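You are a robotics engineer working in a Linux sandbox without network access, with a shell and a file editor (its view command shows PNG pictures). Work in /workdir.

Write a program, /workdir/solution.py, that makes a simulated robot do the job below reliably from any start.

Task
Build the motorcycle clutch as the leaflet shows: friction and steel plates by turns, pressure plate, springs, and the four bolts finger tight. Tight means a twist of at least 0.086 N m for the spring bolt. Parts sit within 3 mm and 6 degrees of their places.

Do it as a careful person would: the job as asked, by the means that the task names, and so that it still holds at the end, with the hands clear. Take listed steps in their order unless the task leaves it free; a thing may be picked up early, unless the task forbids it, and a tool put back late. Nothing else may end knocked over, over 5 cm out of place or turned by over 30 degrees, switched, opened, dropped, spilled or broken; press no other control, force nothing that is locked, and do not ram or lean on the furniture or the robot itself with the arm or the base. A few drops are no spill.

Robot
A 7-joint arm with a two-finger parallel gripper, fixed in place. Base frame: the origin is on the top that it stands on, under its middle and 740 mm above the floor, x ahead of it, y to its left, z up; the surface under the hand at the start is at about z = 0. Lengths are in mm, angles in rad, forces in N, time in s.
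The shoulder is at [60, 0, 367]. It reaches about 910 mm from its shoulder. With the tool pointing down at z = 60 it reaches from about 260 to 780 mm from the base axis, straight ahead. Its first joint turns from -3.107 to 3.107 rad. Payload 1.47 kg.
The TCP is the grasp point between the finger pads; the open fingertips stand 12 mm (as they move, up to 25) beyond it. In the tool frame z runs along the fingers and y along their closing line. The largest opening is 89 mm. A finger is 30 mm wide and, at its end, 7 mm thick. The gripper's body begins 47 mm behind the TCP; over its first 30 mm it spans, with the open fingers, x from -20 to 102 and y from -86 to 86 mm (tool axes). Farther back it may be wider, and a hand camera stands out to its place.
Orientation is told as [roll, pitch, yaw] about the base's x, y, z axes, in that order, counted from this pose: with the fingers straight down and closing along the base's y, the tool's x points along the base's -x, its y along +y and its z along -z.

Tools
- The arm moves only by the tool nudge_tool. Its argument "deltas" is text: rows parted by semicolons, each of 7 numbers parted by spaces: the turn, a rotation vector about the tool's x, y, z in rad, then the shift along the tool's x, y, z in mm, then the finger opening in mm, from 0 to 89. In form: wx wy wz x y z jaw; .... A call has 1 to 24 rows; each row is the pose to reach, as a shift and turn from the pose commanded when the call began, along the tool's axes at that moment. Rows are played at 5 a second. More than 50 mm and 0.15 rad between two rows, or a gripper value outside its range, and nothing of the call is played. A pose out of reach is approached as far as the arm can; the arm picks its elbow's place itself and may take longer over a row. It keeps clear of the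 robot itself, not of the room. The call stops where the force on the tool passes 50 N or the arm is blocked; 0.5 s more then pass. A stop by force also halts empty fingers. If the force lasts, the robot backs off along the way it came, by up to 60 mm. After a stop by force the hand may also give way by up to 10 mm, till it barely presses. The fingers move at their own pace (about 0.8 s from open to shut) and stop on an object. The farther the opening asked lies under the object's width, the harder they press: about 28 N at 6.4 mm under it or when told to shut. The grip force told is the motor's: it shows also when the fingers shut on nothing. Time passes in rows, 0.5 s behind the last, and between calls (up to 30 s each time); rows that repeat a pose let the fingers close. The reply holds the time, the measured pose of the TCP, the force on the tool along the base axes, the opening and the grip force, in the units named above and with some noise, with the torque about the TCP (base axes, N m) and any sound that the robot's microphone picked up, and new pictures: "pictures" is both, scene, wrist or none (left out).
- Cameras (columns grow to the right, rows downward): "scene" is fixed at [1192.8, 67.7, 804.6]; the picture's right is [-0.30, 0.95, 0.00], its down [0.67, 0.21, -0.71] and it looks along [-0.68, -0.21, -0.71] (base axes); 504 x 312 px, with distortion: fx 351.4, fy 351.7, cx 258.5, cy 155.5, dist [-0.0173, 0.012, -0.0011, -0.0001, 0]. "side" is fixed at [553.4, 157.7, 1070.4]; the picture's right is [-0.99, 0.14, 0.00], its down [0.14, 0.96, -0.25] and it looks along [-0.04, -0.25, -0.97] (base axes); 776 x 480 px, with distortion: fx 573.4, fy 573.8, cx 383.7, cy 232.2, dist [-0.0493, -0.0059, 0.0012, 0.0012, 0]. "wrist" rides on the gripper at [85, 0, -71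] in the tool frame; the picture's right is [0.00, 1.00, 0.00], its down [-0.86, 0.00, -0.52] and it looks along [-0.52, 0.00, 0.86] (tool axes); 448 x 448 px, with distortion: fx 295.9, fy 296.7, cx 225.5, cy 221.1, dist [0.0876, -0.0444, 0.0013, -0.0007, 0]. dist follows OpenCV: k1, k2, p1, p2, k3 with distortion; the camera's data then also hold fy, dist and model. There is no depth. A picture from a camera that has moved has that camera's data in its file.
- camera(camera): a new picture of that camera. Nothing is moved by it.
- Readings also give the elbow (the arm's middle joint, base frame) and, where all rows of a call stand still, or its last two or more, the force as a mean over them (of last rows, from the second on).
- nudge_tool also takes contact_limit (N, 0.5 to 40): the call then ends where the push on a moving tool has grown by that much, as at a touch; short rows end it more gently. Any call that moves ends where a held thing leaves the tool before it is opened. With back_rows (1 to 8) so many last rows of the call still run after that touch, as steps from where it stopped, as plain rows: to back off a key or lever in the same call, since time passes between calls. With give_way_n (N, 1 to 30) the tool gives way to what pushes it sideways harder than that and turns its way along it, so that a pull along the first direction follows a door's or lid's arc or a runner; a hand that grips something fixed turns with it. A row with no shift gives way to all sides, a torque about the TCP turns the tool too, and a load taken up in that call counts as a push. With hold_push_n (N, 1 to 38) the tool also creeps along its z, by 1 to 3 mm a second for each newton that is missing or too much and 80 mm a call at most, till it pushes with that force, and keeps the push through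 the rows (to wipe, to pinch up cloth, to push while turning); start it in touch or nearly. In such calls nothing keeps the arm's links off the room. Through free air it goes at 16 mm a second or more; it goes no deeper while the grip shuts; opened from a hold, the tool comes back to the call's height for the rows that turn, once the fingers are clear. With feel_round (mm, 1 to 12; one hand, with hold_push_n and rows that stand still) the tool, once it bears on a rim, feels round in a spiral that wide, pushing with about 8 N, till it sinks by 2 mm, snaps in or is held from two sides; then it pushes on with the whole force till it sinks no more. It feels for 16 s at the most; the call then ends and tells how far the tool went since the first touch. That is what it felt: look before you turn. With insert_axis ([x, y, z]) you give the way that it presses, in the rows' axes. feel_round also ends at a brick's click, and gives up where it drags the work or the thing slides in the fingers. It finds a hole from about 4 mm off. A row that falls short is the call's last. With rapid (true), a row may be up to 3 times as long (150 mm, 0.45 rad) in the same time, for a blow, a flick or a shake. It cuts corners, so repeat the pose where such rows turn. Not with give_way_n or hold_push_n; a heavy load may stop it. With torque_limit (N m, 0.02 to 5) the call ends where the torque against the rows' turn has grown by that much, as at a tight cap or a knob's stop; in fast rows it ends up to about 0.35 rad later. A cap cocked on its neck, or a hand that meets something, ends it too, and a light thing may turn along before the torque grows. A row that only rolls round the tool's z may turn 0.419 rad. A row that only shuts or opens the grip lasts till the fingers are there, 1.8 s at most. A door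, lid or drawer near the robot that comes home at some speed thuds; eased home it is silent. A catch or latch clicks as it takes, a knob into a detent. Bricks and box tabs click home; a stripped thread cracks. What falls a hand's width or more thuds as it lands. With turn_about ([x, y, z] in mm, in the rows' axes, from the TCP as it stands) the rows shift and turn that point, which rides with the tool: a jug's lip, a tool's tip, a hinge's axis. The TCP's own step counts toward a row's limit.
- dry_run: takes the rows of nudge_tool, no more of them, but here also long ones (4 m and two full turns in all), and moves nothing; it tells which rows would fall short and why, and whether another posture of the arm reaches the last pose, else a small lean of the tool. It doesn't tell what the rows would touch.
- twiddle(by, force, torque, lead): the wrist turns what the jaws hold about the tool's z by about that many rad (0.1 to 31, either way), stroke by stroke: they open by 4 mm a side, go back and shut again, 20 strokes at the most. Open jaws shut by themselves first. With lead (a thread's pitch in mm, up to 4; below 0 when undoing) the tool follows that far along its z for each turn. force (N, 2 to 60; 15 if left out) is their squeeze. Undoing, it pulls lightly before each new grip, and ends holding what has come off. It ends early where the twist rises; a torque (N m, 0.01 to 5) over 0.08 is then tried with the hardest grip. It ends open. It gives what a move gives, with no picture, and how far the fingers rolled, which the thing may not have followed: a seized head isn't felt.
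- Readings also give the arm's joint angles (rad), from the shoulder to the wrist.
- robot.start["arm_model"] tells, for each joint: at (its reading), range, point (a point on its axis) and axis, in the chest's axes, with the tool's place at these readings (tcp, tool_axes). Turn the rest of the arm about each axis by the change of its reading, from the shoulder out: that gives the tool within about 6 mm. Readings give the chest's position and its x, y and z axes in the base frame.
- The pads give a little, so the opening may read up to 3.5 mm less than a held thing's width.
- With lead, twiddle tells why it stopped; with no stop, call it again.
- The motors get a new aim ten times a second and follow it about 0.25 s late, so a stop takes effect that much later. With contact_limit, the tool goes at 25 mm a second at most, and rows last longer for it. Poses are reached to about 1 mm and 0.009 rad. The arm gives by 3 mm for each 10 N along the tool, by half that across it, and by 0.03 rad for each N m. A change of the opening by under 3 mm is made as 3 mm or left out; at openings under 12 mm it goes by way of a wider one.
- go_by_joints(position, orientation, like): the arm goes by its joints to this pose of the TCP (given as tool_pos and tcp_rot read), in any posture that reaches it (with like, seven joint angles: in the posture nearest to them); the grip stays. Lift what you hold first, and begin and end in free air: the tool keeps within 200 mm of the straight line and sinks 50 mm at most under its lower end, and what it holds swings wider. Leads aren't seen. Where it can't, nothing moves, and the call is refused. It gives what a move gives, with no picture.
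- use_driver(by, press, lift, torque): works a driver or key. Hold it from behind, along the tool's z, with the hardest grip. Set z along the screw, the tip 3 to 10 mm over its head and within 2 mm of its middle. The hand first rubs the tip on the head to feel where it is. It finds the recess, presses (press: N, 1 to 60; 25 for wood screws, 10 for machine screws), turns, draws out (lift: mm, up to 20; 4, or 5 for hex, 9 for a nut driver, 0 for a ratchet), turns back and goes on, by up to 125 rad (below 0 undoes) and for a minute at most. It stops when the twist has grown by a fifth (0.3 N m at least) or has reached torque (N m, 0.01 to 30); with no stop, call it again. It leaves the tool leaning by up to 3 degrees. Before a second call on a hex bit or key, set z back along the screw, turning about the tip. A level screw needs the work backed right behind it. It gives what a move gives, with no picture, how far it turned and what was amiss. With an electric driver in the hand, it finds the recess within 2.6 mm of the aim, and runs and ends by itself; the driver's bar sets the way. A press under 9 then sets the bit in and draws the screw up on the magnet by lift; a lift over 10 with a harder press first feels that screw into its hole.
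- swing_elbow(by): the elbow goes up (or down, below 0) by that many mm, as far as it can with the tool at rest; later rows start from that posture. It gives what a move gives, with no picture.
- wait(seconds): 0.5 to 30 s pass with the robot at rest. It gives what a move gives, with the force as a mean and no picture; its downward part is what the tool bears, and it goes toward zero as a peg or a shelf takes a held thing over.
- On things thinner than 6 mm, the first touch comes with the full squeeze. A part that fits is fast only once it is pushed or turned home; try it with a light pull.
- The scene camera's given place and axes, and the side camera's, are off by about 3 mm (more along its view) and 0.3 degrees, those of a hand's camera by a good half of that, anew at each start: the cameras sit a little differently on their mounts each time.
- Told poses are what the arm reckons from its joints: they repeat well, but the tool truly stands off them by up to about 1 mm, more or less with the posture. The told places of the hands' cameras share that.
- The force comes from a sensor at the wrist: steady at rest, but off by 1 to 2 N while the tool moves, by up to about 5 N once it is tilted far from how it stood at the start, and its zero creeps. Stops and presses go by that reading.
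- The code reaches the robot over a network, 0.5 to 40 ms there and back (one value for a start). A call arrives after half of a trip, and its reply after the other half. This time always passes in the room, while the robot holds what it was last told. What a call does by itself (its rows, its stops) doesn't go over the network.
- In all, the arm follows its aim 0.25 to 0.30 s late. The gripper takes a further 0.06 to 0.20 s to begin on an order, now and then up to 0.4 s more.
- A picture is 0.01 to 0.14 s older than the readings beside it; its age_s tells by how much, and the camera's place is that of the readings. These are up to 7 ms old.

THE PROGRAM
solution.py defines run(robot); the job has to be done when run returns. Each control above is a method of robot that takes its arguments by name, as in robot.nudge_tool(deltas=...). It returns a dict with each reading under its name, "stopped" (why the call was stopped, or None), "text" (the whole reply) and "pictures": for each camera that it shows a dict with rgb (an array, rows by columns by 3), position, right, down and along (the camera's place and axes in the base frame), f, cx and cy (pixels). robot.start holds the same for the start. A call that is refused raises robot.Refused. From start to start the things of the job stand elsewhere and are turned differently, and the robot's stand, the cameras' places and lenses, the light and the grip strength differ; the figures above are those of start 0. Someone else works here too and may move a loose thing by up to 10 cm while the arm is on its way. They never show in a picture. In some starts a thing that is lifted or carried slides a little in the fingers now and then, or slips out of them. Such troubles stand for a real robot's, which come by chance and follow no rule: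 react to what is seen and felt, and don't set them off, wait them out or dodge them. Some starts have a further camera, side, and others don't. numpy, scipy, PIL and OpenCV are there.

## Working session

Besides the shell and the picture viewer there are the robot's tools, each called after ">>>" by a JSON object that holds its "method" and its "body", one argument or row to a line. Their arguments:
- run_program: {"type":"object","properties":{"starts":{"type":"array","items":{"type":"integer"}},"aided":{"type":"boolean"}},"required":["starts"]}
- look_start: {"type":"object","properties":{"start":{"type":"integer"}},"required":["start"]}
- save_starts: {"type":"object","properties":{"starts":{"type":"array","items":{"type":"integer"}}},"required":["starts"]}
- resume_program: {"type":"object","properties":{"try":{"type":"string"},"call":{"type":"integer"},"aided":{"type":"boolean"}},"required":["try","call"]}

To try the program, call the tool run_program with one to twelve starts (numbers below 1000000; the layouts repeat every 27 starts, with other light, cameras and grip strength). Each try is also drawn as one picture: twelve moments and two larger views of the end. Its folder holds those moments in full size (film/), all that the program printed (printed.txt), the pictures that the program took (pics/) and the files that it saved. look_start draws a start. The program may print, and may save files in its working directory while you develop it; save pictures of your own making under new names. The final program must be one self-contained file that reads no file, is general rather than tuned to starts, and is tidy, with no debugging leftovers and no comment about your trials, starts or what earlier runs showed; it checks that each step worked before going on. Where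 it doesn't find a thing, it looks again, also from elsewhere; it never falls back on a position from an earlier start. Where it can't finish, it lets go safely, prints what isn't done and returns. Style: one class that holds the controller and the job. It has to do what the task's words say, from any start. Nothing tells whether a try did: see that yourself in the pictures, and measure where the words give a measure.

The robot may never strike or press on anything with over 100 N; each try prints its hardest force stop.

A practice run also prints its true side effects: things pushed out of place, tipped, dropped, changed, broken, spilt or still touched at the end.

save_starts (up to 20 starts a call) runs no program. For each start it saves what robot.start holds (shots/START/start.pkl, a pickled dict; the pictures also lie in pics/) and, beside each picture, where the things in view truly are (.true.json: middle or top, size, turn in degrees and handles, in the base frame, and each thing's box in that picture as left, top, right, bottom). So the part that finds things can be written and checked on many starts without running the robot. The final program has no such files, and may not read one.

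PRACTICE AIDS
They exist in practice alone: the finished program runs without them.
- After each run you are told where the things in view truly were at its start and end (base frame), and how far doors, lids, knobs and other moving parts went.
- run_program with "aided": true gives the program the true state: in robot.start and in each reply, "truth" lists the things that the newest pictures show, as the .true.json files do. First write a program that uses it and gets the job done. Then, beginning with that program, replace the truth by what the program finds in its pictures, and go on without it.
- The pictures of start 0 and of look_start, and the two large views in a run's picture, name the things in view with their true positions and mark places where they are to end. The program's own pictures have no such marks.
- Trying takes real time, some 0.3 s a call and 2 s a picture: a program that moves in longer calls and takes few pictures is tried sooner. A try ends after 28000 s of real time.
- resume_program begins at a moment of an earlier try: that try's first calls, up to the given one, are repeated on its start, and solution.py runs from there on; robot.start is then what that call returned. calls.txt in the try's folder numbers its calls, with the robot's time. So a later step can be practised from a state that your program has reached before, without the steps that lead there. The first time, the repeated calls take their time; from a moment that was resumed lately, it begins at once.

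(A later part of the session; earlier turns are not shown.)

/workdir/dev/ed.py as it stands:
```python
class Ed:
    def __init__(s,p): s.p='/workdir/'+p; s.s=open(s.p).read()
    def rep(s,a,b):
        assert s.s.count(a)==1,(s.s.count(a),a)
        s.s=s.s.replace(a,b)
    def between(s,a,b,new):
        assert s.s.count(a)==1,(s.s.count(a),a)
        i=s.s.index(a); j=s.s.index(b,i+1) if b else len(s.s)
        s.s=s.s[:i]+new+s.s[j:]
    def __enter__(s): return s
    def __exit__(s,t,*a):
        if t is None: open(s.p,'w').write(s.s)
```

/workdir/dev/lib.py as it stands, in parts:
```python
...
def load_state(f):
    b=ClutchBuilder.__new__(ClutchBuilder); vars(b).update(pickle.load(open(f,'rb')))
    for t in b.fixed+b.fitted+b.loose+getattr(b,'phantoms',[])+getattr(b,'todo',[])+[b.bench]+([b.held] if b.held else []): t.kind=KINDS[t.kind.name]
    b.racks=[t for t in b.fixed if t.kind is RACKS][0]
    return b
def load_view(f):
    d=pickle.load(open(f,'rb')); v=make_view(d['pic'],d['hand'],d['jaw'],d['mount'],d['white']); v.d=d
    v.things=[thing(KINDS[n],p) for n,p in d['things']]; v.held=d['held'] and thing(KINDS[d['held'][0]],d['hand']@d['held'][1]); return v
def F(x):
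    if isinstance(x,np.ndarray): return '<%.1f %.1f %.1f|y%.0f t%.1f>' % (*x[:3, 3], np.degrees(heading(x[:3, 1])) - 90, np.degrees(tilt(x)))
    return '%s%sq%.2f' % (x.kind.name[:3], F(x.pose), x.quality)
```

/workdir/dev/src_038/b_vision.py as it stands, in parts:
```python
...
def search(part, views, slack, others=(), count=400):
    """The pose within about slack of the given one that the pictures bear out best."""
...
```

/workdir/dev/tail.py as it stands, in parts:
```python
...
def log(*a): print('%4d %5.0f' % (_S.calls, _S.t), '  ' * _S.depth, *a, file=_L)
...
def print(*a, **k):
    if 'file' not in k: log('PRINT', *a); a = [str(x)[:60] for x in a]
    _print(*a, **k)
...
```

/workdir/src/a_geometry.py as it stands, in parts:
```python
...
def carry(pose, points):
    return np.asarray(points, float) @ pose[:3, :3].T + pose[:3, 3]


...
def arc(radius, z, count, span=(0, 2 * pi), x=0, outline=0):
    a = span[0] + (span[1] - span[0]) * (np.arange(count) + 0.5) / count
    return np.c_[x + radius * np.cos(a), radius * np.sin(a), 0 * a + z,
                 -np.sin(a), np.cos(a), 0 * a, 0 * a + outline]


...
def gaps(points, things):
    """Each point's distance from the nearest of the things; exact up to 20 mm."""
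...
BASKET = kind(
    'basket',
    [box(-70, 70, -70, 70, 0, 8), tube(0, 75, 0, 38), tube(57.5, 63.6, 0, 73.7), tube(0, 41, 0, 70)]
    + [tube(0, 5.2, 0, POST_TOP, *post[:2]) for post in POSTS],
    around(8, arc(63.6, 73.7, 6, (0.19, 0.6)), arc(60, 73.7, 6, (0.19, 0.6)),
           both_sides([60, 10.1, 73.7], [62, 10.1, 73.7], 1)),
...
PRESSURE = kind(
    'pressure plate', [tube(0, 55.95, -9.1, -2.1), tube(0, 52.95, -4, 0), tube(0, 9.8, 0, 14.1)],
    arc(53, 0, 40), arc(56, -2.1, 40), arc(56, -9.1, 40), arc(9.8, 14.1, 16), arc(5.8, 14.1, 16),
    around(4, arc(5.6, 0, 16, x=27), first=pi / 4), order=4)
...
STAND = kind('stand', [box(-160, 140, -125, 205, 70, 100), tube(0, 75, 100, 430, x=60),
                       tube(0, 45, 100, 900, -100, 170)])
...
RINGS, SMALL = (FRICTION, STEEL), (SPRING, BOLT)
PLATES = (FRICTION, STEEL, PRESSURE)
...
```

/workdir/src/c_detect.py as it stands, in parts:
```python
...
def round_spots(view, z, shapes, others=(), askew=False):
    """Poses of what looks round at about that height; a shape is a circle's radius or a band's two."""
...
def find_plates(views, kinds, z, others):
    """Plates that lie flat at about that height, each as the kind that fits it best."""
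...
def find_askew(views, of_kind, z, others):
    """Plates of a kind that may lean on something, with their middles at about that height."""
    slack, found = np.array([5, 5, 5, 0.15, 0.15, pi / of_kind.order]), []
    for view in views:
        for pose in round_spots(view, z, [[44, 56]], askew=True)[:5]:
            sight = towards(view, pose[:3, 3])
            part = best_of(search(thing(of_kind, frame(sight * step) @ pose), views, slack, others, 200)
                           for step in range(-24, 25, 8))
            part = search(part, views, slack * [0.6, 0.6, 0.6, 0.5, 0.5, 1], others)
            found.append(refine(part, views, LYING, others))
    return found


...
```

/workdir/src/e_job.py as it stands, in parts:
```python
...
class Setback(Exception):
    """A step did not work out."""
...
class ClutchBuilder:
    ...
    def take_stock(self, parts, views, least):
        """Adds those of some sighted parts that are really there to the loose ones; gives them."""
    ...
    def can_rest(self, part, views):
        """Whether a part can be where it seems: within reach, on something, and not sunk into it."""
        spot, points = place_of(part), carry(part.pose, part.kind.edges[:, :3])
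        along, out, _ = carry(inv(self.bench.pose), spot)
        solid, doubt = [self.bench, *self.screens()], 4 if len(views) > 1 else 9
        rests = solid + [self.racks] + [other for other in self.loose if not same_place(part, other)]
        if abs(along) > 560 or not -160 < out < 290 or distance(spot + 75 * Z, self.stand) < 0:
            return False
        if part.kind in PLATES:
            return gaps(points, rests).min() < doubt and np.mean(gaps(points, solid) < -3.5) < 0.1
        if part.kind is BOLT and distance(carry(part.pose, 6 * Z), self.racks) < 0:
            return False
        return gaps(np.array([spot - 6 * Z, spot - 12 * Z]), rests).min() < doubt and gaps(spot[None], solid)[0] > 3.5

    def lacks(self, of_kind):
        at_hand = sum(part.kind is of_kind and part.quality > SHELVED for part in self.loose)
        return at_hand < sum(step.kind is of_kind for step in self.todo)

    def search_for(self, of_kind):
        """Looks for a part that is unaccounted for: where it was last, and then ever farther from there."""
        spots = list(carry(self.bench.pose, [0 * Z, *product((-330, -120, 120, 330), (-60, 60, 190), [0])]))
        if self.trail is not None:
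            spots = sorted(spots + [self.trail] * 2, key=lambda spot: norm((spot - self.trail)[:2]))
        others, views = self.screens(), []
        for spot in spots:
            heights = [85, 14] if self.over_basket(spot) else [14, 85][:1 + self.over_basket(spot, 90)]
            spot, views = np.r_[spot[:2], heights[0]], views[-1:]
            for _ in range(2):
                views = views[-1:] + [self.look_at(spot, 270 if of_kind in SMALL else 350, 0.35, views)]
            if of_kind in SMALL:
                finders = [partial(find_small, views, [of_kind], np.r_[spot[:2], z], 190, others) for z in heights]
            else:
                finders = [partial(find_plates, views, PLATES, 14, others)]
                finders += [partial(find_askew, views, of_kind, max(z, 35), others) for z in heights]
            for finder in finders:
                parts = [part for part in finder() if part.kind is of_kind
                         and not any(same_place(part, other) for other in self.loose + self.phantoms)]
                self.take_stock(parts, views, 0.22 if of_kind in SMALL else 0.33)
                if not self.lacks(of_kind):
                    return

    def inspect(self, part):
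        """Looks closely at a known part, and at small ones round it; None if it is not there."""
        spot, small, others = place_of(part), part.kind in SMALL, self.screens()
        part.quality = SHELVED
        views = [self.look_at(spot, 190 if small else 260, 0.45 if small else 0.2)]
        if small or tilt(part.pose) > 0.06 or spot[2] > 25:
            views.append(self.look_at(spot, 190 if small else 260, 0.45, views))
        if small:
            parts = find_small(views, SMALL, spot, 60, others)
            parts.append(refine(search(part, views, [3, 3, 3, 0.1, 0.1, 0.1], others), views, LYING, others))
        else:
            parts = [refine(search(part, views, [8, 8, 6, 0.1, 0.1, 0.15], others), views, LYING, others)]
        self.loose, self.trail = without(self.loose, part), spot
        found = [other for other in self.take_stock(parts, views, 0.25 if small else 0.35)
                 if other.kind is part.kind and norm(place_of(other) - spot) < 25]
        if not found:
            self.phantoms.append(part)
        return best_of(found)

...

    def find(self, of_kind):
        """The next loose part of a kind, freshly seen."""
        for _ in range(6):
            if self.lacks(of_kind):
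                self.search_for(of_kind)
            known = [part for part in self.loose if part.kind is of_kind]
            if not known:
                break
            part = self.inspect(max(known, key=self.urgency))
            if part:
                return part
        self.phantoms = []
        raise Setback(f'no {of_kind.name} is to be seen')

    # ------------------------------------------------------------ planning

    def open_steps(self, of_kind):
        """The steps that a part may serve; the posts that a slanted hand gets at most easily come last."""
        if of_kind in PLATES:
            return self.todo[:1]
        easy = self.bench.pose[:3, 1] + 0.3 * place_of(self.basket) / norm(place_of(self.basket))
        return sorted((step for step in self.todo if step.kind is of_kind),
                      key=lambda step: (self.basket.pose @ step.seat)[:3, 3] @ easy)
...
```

View /workdir/v/m.png

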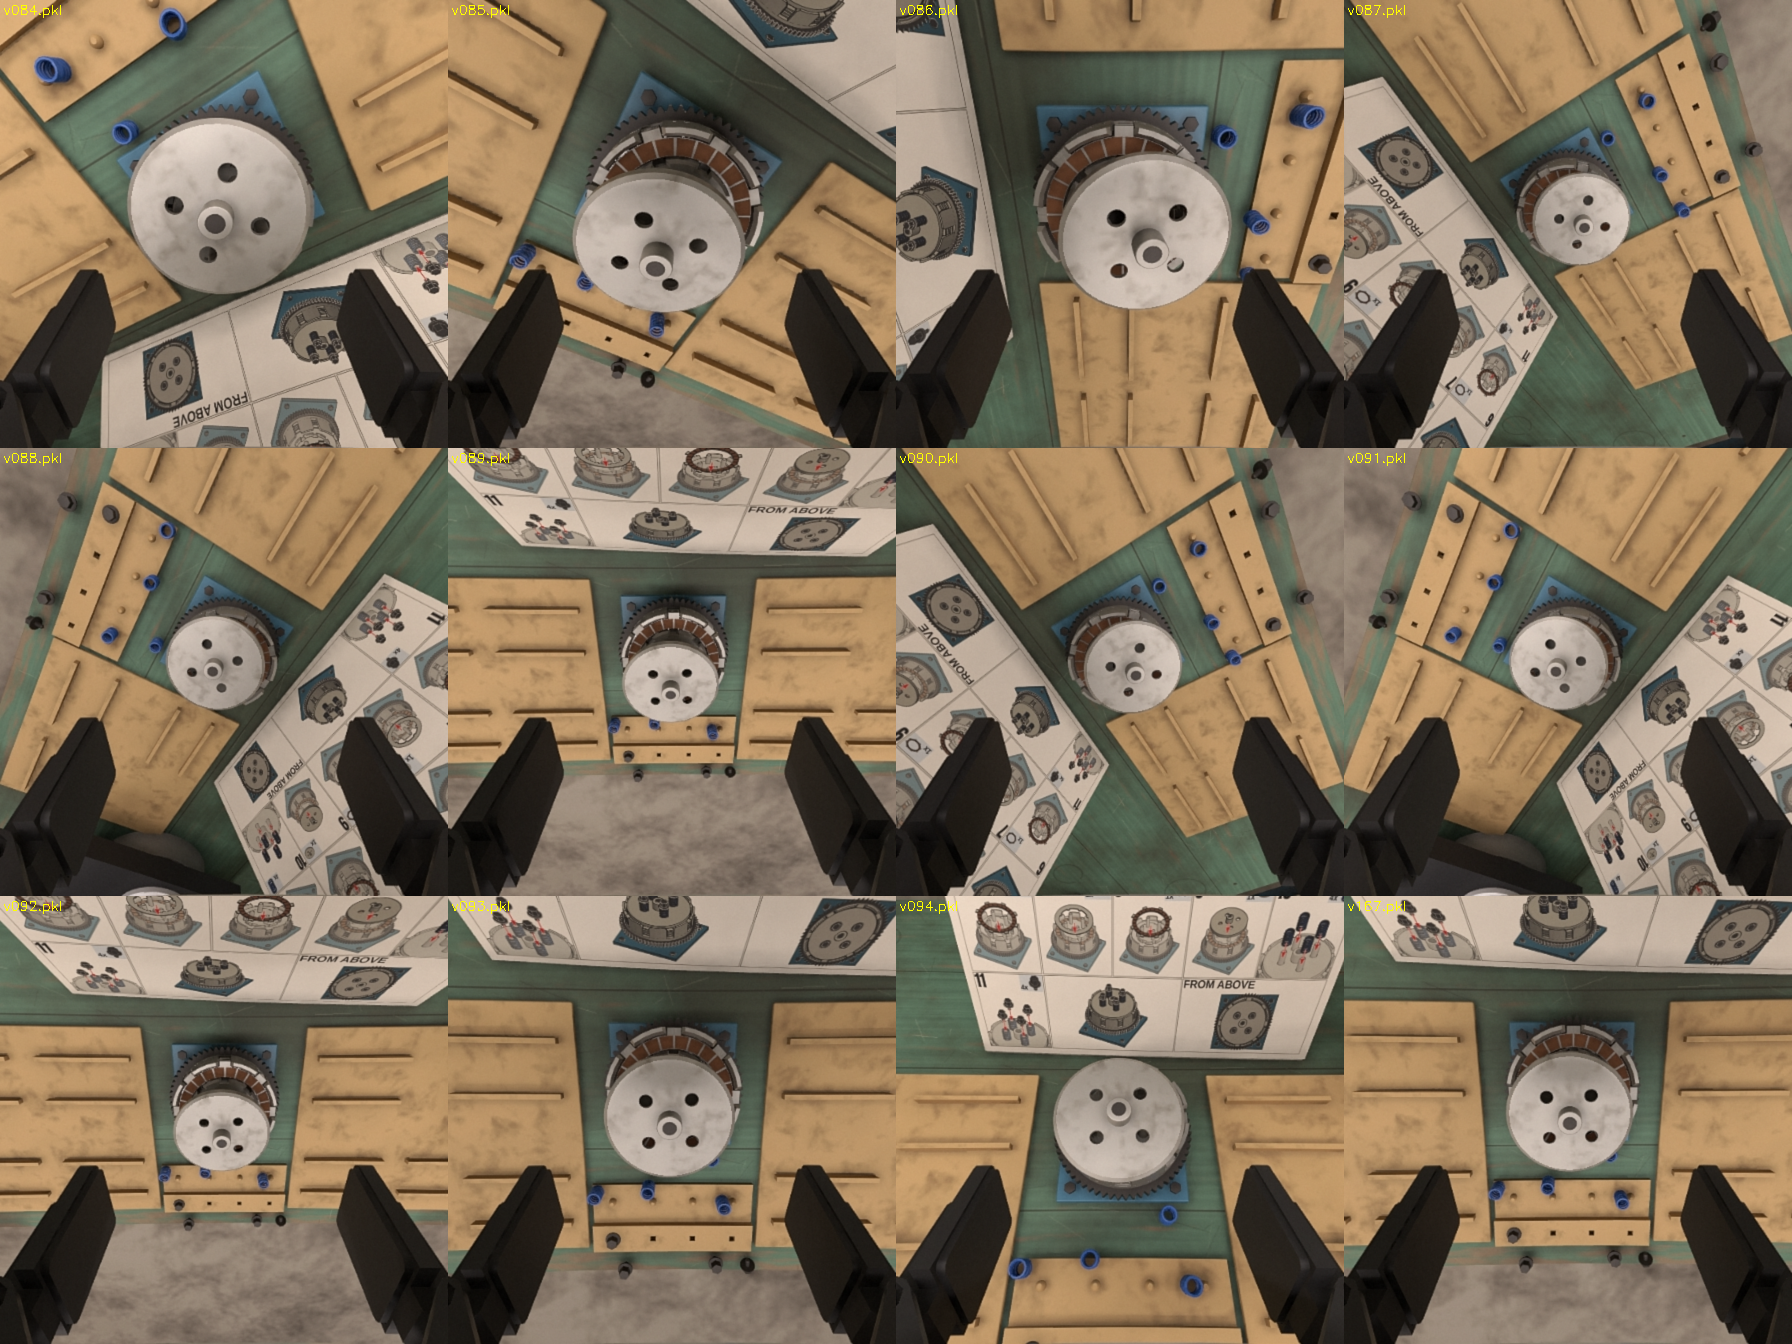

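```bash
cd /workdir; cat > dev/t33.py <<'EOF'
exec(open('/workdir/dev/lib.py').read())
V={n:load_view('runs/039_start77/v%03d.pkl'%n) for n in (84,85,86,87,88,89,90,91,92,93,94,167,168,201,202,237,238)}
others=[t for t in V[87].things if t.kind in (BASKET,STAND) or t.kind in RINGS]
for a,b_ in ((87,88),(88,89),(89,90),(91,92),(84,85)):
    views=[V[a],V[b_]]
    for shape in ([[44,56]],[[55]],[[10],[55]]):
        print(a,shape,[F(p) for p in round_spots(views[0],85,shape,askew=True)[:3]])
    t=time.time(); r=find_askew(views,PRESSURE,85,others); print('  ->',[F(p) for p in sorted(r,key=lambda p:-p.quality)[:3]],'%.0fs'%(time.time()-t))
    r=find_plates(views,[PRESSURE],100,others); print('  flat->',[F(p) for p in sorted(r,key=lambda p:-p.quality)[:3]])
EOF
python3 dev/t33.py
```

```text
87 [[44, 56]] ['<514.4 130.7 85.0|y-212 t49.1>', '<340.4 18.7 85.0|y67 t71.1>', '<480.4 114.7 85.0|y35 t45.2>']
87 [[55]] ['<518.4 128.7 85.0|y-239 t10.5>', '<494.4 154.7 85.0|y-80 t56.1>', '<480.4 114.7 85.0|y35 t45.2>']
87 [[10], [55]] ['<520.4 128.7 85.0|y-239 t10.7>', '<498.4 148.7 85.0|y-88 t46.3>', '<456.4 122.7 85.0|y15 t57.8>']
  -> ['pre<523.7 125.1 75.9|y-257 t38.1>q0.32', 'pre<533.0 127.3 58.9|y-178 t23.4>q0.31', 'pre<515.2 132.5 102.1|y1 t37.7>q0.28'] 5s
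  flat-> ['pre<514.0 132.2 101.7|y2 t6.3>q0.74', 'pre<553.2 -14.6 97.0|y-15 t3.5>q0.11', 'pre<600.4 -18.5 94.3|y-13 t2.7>q0.11']
88 [[44, 56]] ['<516.4 131.1 85.0|y16 t48.2>', '<400.4 283.1 85.0|y-92 t72.4>', '<552.4 127.1 85.0|y-179 t39.3>']
88 [[55]] ['<510.4 129.1 85.0|y59 t9.5>', '<532.4 147.1 85.0|y-109 t47.1>', '<528.4 111.1 85.0|y-224 t60.8>']
88 [[10], [55]] ['<508.4 129.1 85.0|y59 t9.7>', '<528.4 149.1 85.0|y-110 t47.2>', '<528.4 109.1 85.0|y-224 t61.0>']
  -> ['pre<514.2 132.2 102.1|y-268 t7.5>q0.72', 'pre<511.1 130.9 93.2|y3 t31.8>q0.35', 'pre<522.3 94.1 54.9|y-226 t48.1>q0.29'] 5s
  flat-> ['pre<514.3 132.2 102.1|y2 t7.0>q0.72', 'pre<514.7 94.2 102.9|y2 t1.4>q0.22', 'pre<380.2 210.5 104.4|y-2 t2.4>q0.15']
89 [[44, 56]] ['<512.4 141.5 85.0|y-240 t8.8>', '<516.4 87.5 85.0|y-248 t37.1>', '<510.4 67.5 85.0|y90 t48.8>']
89 [[55]] ['<514.4 137.5 85.0|y-0 t3.1>', '<540.4 103.5 85.0|y-182 t63.1>', '<544.4 131.5 85.0|y-215 t53.0>']
89 [[10], [55]] ['<514.4 133.5 85.0|y-90 t60.9>', '<536.4 123.5 85.0|y-236 t42.8>', '<462.4 205.5 85.0|y2 t64.9>']
  -> ['pre<514.1 132.1 101.9|y-268 t7.5>q0.73', 'pre<490.2 108.0 51.8|y39 t47.3>q0.34', 'pre<541.6 119.6 49.9|y-247 t60.5>q0.31'] 5s
  flat-> ['pre<513.9 132.2 102.1|y2 t6.5>q0.72', 'pre<514.5 93.9 105.0|y1 t0.9>q0.22', 'pre<640.5 214.0 103.6|y-2 t3.3>q0.12']
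91 [[44, 56]] ['<514.9 130.4 85.0|y16 t48.5>', '<400.9 284.4 85.0|y-92 t72.7>', '<550.9 128.4 85.0|y-179 t39.0>']
91 [[55]] ['<508.9 128.4 85.0|y59 t9.7>', '<530.9 148.4 85.0|y-109 t47.3>', '<518.9 152.4 85.0|y-84 t55.5>']
91 [[10], [55]] ['<508.9 128.4 85.0|y59 t9.7>', '<526.9 150.4 85.0|y-110 t47.4>', '<526.9 108.4 85.0|y-224 t60.8>']
  -> ['pre<514.1 132.1 101.9|y-268 t7.3>q0.72', 'pre<511.2 130.3 92.6|y1 t32.4>q0.35', 'pre<522.8 94.0 53.6|y-223 t50.0>q0.30'] 5s
  flat-> ['pre<514.1 132.1 101.9|y2 t7.0>q0.72', 'pre<514.3 94.1 102.5|y1 t1.9>q0.23', 'pre<380.3 210.3 103.9|y6 t3.0>q0.14']
84 [[44, 56]] ['<518.6 133.0 85.0|y54 t37.0>', '<530.6 157.0 85.0|y-126 t53.0>', '<538.6 123.0 85.0|y-210 t55.4>']
84 [[55]] ['<516.6 133.0 85.0|y54 t37.3>', '<606.6 77.0 85.0|y-51 t32.9>', '<458.6 207.0 85.0|y-43 t82.4>']
84 [[10], [55]] ['<528.6 147.0 85.0|y-144 t49.7>', '<512.6 127.0 85.0|y60 t20.8>', '<488.6 147.0 85.0|y-49 t67.9>']
  -> ['pre<518.1 137.8 101.7|y19 t28.5>q0.24', 'pre<490.0 95.8 77.5|y-130 t19.6>q0.20', 'pre<514.2 96.5 107.4|y-107 t33.5>q0.18'] 5s
  flat-> ['pre<514.1 132.3 102.6|y2 t7.2>q0.75', 'pre<516.9 174.2 102.2|y-10 t3.3>q0.13', 'pre<539.7 17.9 102.7|y-19 t3.7>q0.08']
```

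```bash
cd /workdir; python3 - <<'EOF'
exec(open('/workdir/dev/ed.py').read())
with Ed('src/e_job.py') as e:
    e.rep("""        if part.kind in PLATES:
            return gaps(points, rests)""","""        if part.kind is PRESSURE:
            points = np.vstack([points, *(carry(part.pose, arc(radius, -3, 16)[:, :3]) for radius in (10, 22, 34, 46))])
        if part.kind in PLATES:
            return gaps(points, rests)""")
with Ed('src/c_detect.py') as e:
    e.rep("round_spots(view, z, [[44, 56]], askew=True)[:5]","round_spots(view, z, [[44, 56] if of_kind in RINGS else [55]], askew=True)[:5]")
EOF
cat >> dev/t33.py <<'EOF'
b=load_state('runs/039_start77/state359.pkl')
for a,b_ in ((87,88),(88,89),(89,90),(91,92),(93,94)):
    views=[V[a],V[b_]]; b.loose=[]
    print([F(p) for p in b.take_stock(find_askew(views,PRESSURE,85,others),views,.33)])
EOF
python3 dev/t33.py | tail -5; grep -h "inspect bol\|search_for" runs/03[7-9]*/log.txt | python3 -c "
import sys,re,collections
q=[float(re.search(r'q([0-9.]+)',l).group(1)) for l in sys.stdin if 'inspect bol' in l]
print(len(q),sorted(q)[:25])"
```

```text
['pre<513.9 132.1 101.7|y-268 t7.0>q0.74']
['pre<514.2 132.2 102.1|y-268 t7.4>q0.72']
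['pre<514.1 132.1 101.9|y2 t7.6>q0.73']
['pre<514.1 132.1 101.9|y-268 t7.3>q0.72']
['pre<514.2 132.5 101.8|y-88 t5.5>q0.73']
137 [0.27, 0.29, 0.32, 0.33, 0.33, 0.33, 0.35, 0.35, 0.35, 0.35, 0.35, 0.35, 0.36, 0.36, 0.36, 0.36, 0.36, 0.36, 0.36, 0.36, 0.36, 0.37, 0.37, 0.37, 0.38]
```

```bash
cd /workdir; python3 - <<'EOF'
import glob,re
from collections import defaultdict
I=defaultdict(list); S=defaultdict(list)
for f in sorted(glob.glob('runs/03[4-9]*/log.txt')):
    L=open(f).read().split('\n')
    for i,l in enumerate(L):
        m=re.search(r'inspect (\w\w\w)<([-\d. ]+)\|.*?>q([\d.]+)',l)
        if m:
            nxt=[x for x in L[i+1:i+12] if ' pick ' in x][:1]
            I[m.group(1)].append((float(m.group(3)),'' if nxt and 'RAISED' not in nxt[0] else 'X'))
        if 'search_for' in l:
            ps=re.findall(r'(\w\w\w)<([-\d. ]+)\|.*?>q([-\d.]+)',l)
            if ps:
                k,p,q=ps[-1]; p=list(map(float,p.split()))
                ok=False
                for x in L[i+1:]:
                    m=re.search(r'inspect (\w\w\w)<([-\d. ]+)\|.*?>q([\d.]+)',x)
                    if m and m.group(1)==k and sum((a-b)**2 for a,b in zip(p,map(float,m.group(2).split())))<400: ok=m.group(3); break
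                S[k].append((float(q),ok))
for k in I: print(k,sorted(I[k])[:14])
for k in S: print('search',k,sorted(S[k])[:40])
EOF
```

```text
ste [(0.5, ''), (0.5, ''), (0.53, 'X'), (0.53, 'X'), (0.54, 'X'), (0.55, 'X'), (0.55, 'X'), (0.55, 'X'), (0.56, ''), (0.56, 'X'), (0.58, ''), (0.59, ''), (0.59, ''), (0.59, '')]
fri [(0.6, ''), (0.6, ''), (0.6, ''), (0.61, ''), (0.61, ''), (0.62, ''), (0.62, ''), (0.62, ''), (0.62, ''), (0.62, ''), (0.62, ''), (0.62, ''), (0.62, ''), (0.62, '')]
pre [(0.56, ''), (0.65, ''), (0.65, ''), (0.65, 'X'), (0.66, ''), (0.66, ''), (0.66, ''), (0.67, ''), (0.67, ''), (0.67, ''), (0.67, ''), (0.67, 'X'), (0.68, ''), (0.68, '')]
spr [(0.58, ''), (0.59, ''), (0.59, ''), (0.59, ''), (0.59, ''), (0.59, ''), (0.6, ''), (0.6, ''), (0.6, ''), (0.61, ''), (0.61, ''), (0.62, ''), (0.62, ''), (0.62, '')]
bol [(0.27, 'X'), (0.29, 'X'), (0.32, ''), (0.33, ''), (0.33, ''), (0.33, ''), (0.35, ''), (0.35, ''), (0.35, ''), (0.35, ''), (0.35, ''), (0.35, ''), (0.36, ''), (0.36, '')]
search fri [(0.44, '0.63'), (0.46, '0.65'), (0.48, '0.65'), (0.48, '0.65'), (0.5, '0.65'), (0.51, '0.61'), (0.51, '0.65'), (0.53, '0.65'), (0.53, '0.65'), (0.55, '0.69'), (0.55, '0.71'), (0.57, '0.66')]
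search spr [(0.56, '0.61'), (0.57, '0.59'), (0.58, '0.58'), (0.58, '0.63'), (0.59, '0.60'), (0.6, '0.66'), (0.63, '0.59'), (0.64, '0.65'), (0.64, '0.65'), (0.64, '0.66'), (0.64, '0.68'), (0.65, '0.66'), (0.66, '0.66'), (0.66, '0.67'), (0.66, '0.67')]Traceback (most recent call last):
  File "<stdin>", line 21, in <module>
TypeError: '<' not supported between instances of 'str' and 'bool'
```

```bash
cd /workdir; python3 - <<'EOF'
import glob,re
from collections import defaultdict
S=defaultdict(list)
for f in sorted(glob.glob('runs/03[4-9]*/log.txt')):
    L=open(f).read().split('\n')
    for i,l in enumerate(L):
        if 'search_for' in l:
            ps=re.findall(r'(\w\w\w)<([-\d. ]+)\|.*?>q([-\d.]+)',l)
            if ps:
                k,p,q=ps[-1]; p=list(map(float,p.split()))
                ok='-'
                for x in L[i+1:]:
                    m=re.search(r'inspect (\w\w\w)<([-\d. ]+)\|.*?>q([\d.]+)',x)
                    if m and m.group(1)==k and sum((a-b)**2 for a,b in zip(p,map(float,m.group(2).split())))<400: ok=m.group(3); break
                S[k].append((float(q),ok))
for k in ('bol','ste','pre'): print('search',k,sorted(S[k])[:60])
EOF
```

```text
search bol [(-9.0, '-'), (-9.0, '-'), (0.22, '-'), (0.23, '-'), (0.23, '-'), (0.23, '0.27'), (0.24, '-'), (0.24, '-'), (0.24, '-'), (0.24, '-'), (0.24, '-'), (0.24, '0.27'), (0.24, '0.29'), (0.25, '-'), (0.25, '-'), (0.25, '-'), (0.25, '0.29'), (0.26, '-'), (0.26, '-'), (0.26, '-'), (0.26, '-'), (0.26, '-'), (0.26, '-'), (0.26, '0.27'), (0.27, '-'), (0.28, '-'), (0.28, '-'), (0.28, '0.40'), (0.28, '0.40'), (0.29, '-'), (0.29, '-'), (0.29, '-'), (0.3, '-'), (0.32, '-'), (0.36, '-'), (0.45, '0.47'), (0.52, '0.52')]
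search ste [(0.47, '0.50'), (0.53, '0.59'), (0.53, '0.62')]
search pre [(0.35, '0.56'), (0.4, '0.56'), (0.45, '0.56'), (0.49, '0.56'), (0.68, '0.65'), (0.71, '0.70')]
```

```bash
cd /workdir; python3 - <<'EOF'
exec(open('/workdir/dev/ed.py').read())
with Ed('src/e_job.py') as e:
    e.rep("def search_for(self, of_kind):","def search_for(self, of_kind, least):")
    e.rep("self.take_stock(parts, views, 0.22 if of_kind in SMALL else 0.33)","self.take_stock(parts, views, least)")
    e.rep("def inspect(self, part):","def inspect(self, part, least):")
    e.rep("self.take_stock(parts, views, 0.25 if small else 0.35)","self.take_stock(parts, views, least)")
    e.between("    def find(self, of_kind):","    # ------------------------------------------------------------ planning",'''    def find(self, of_kind):
        """The next loose part of a kind, freshly seen; faint sightings count only when clear ones fail."""
        for least in (0.31, 0.25) if of_kind in SMALL else (0.42, 0.34):
            for _ in range(6):
                if self.lacks(of_kind):
                    self.search_for(of_kind, 0.87 * least)
                known = [part for part in self.loose if part.kind is of_kind]
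                if not known:
                    break
                part = self.inspect(max(known, key=self.urgency), least)
                if part:
                    return part
            self.phantoms = []
        raise Setback(f'no {of_kind.name} is to be seen')

''')
EOF
dev/mk; ls dev/hook.py
```

```text
ls: cannot access 'dev/hook.py': No such file or directory
```

```bash
cd /workdir; python3 - <<'EOF'
exec(open('/workdir/dev/ed.py').read())
with Ed('src/e_job.py') as e:
    e.rep("""        raise Setback(f'no {of_kind.name} is to be seen')""","""        self.setbacks += 3
        raise Setback(f'no {of_kind.name} is to be seen')""")
EOF
dev/mk; cp -r src dev/src_040
```

```text
(no output)
```

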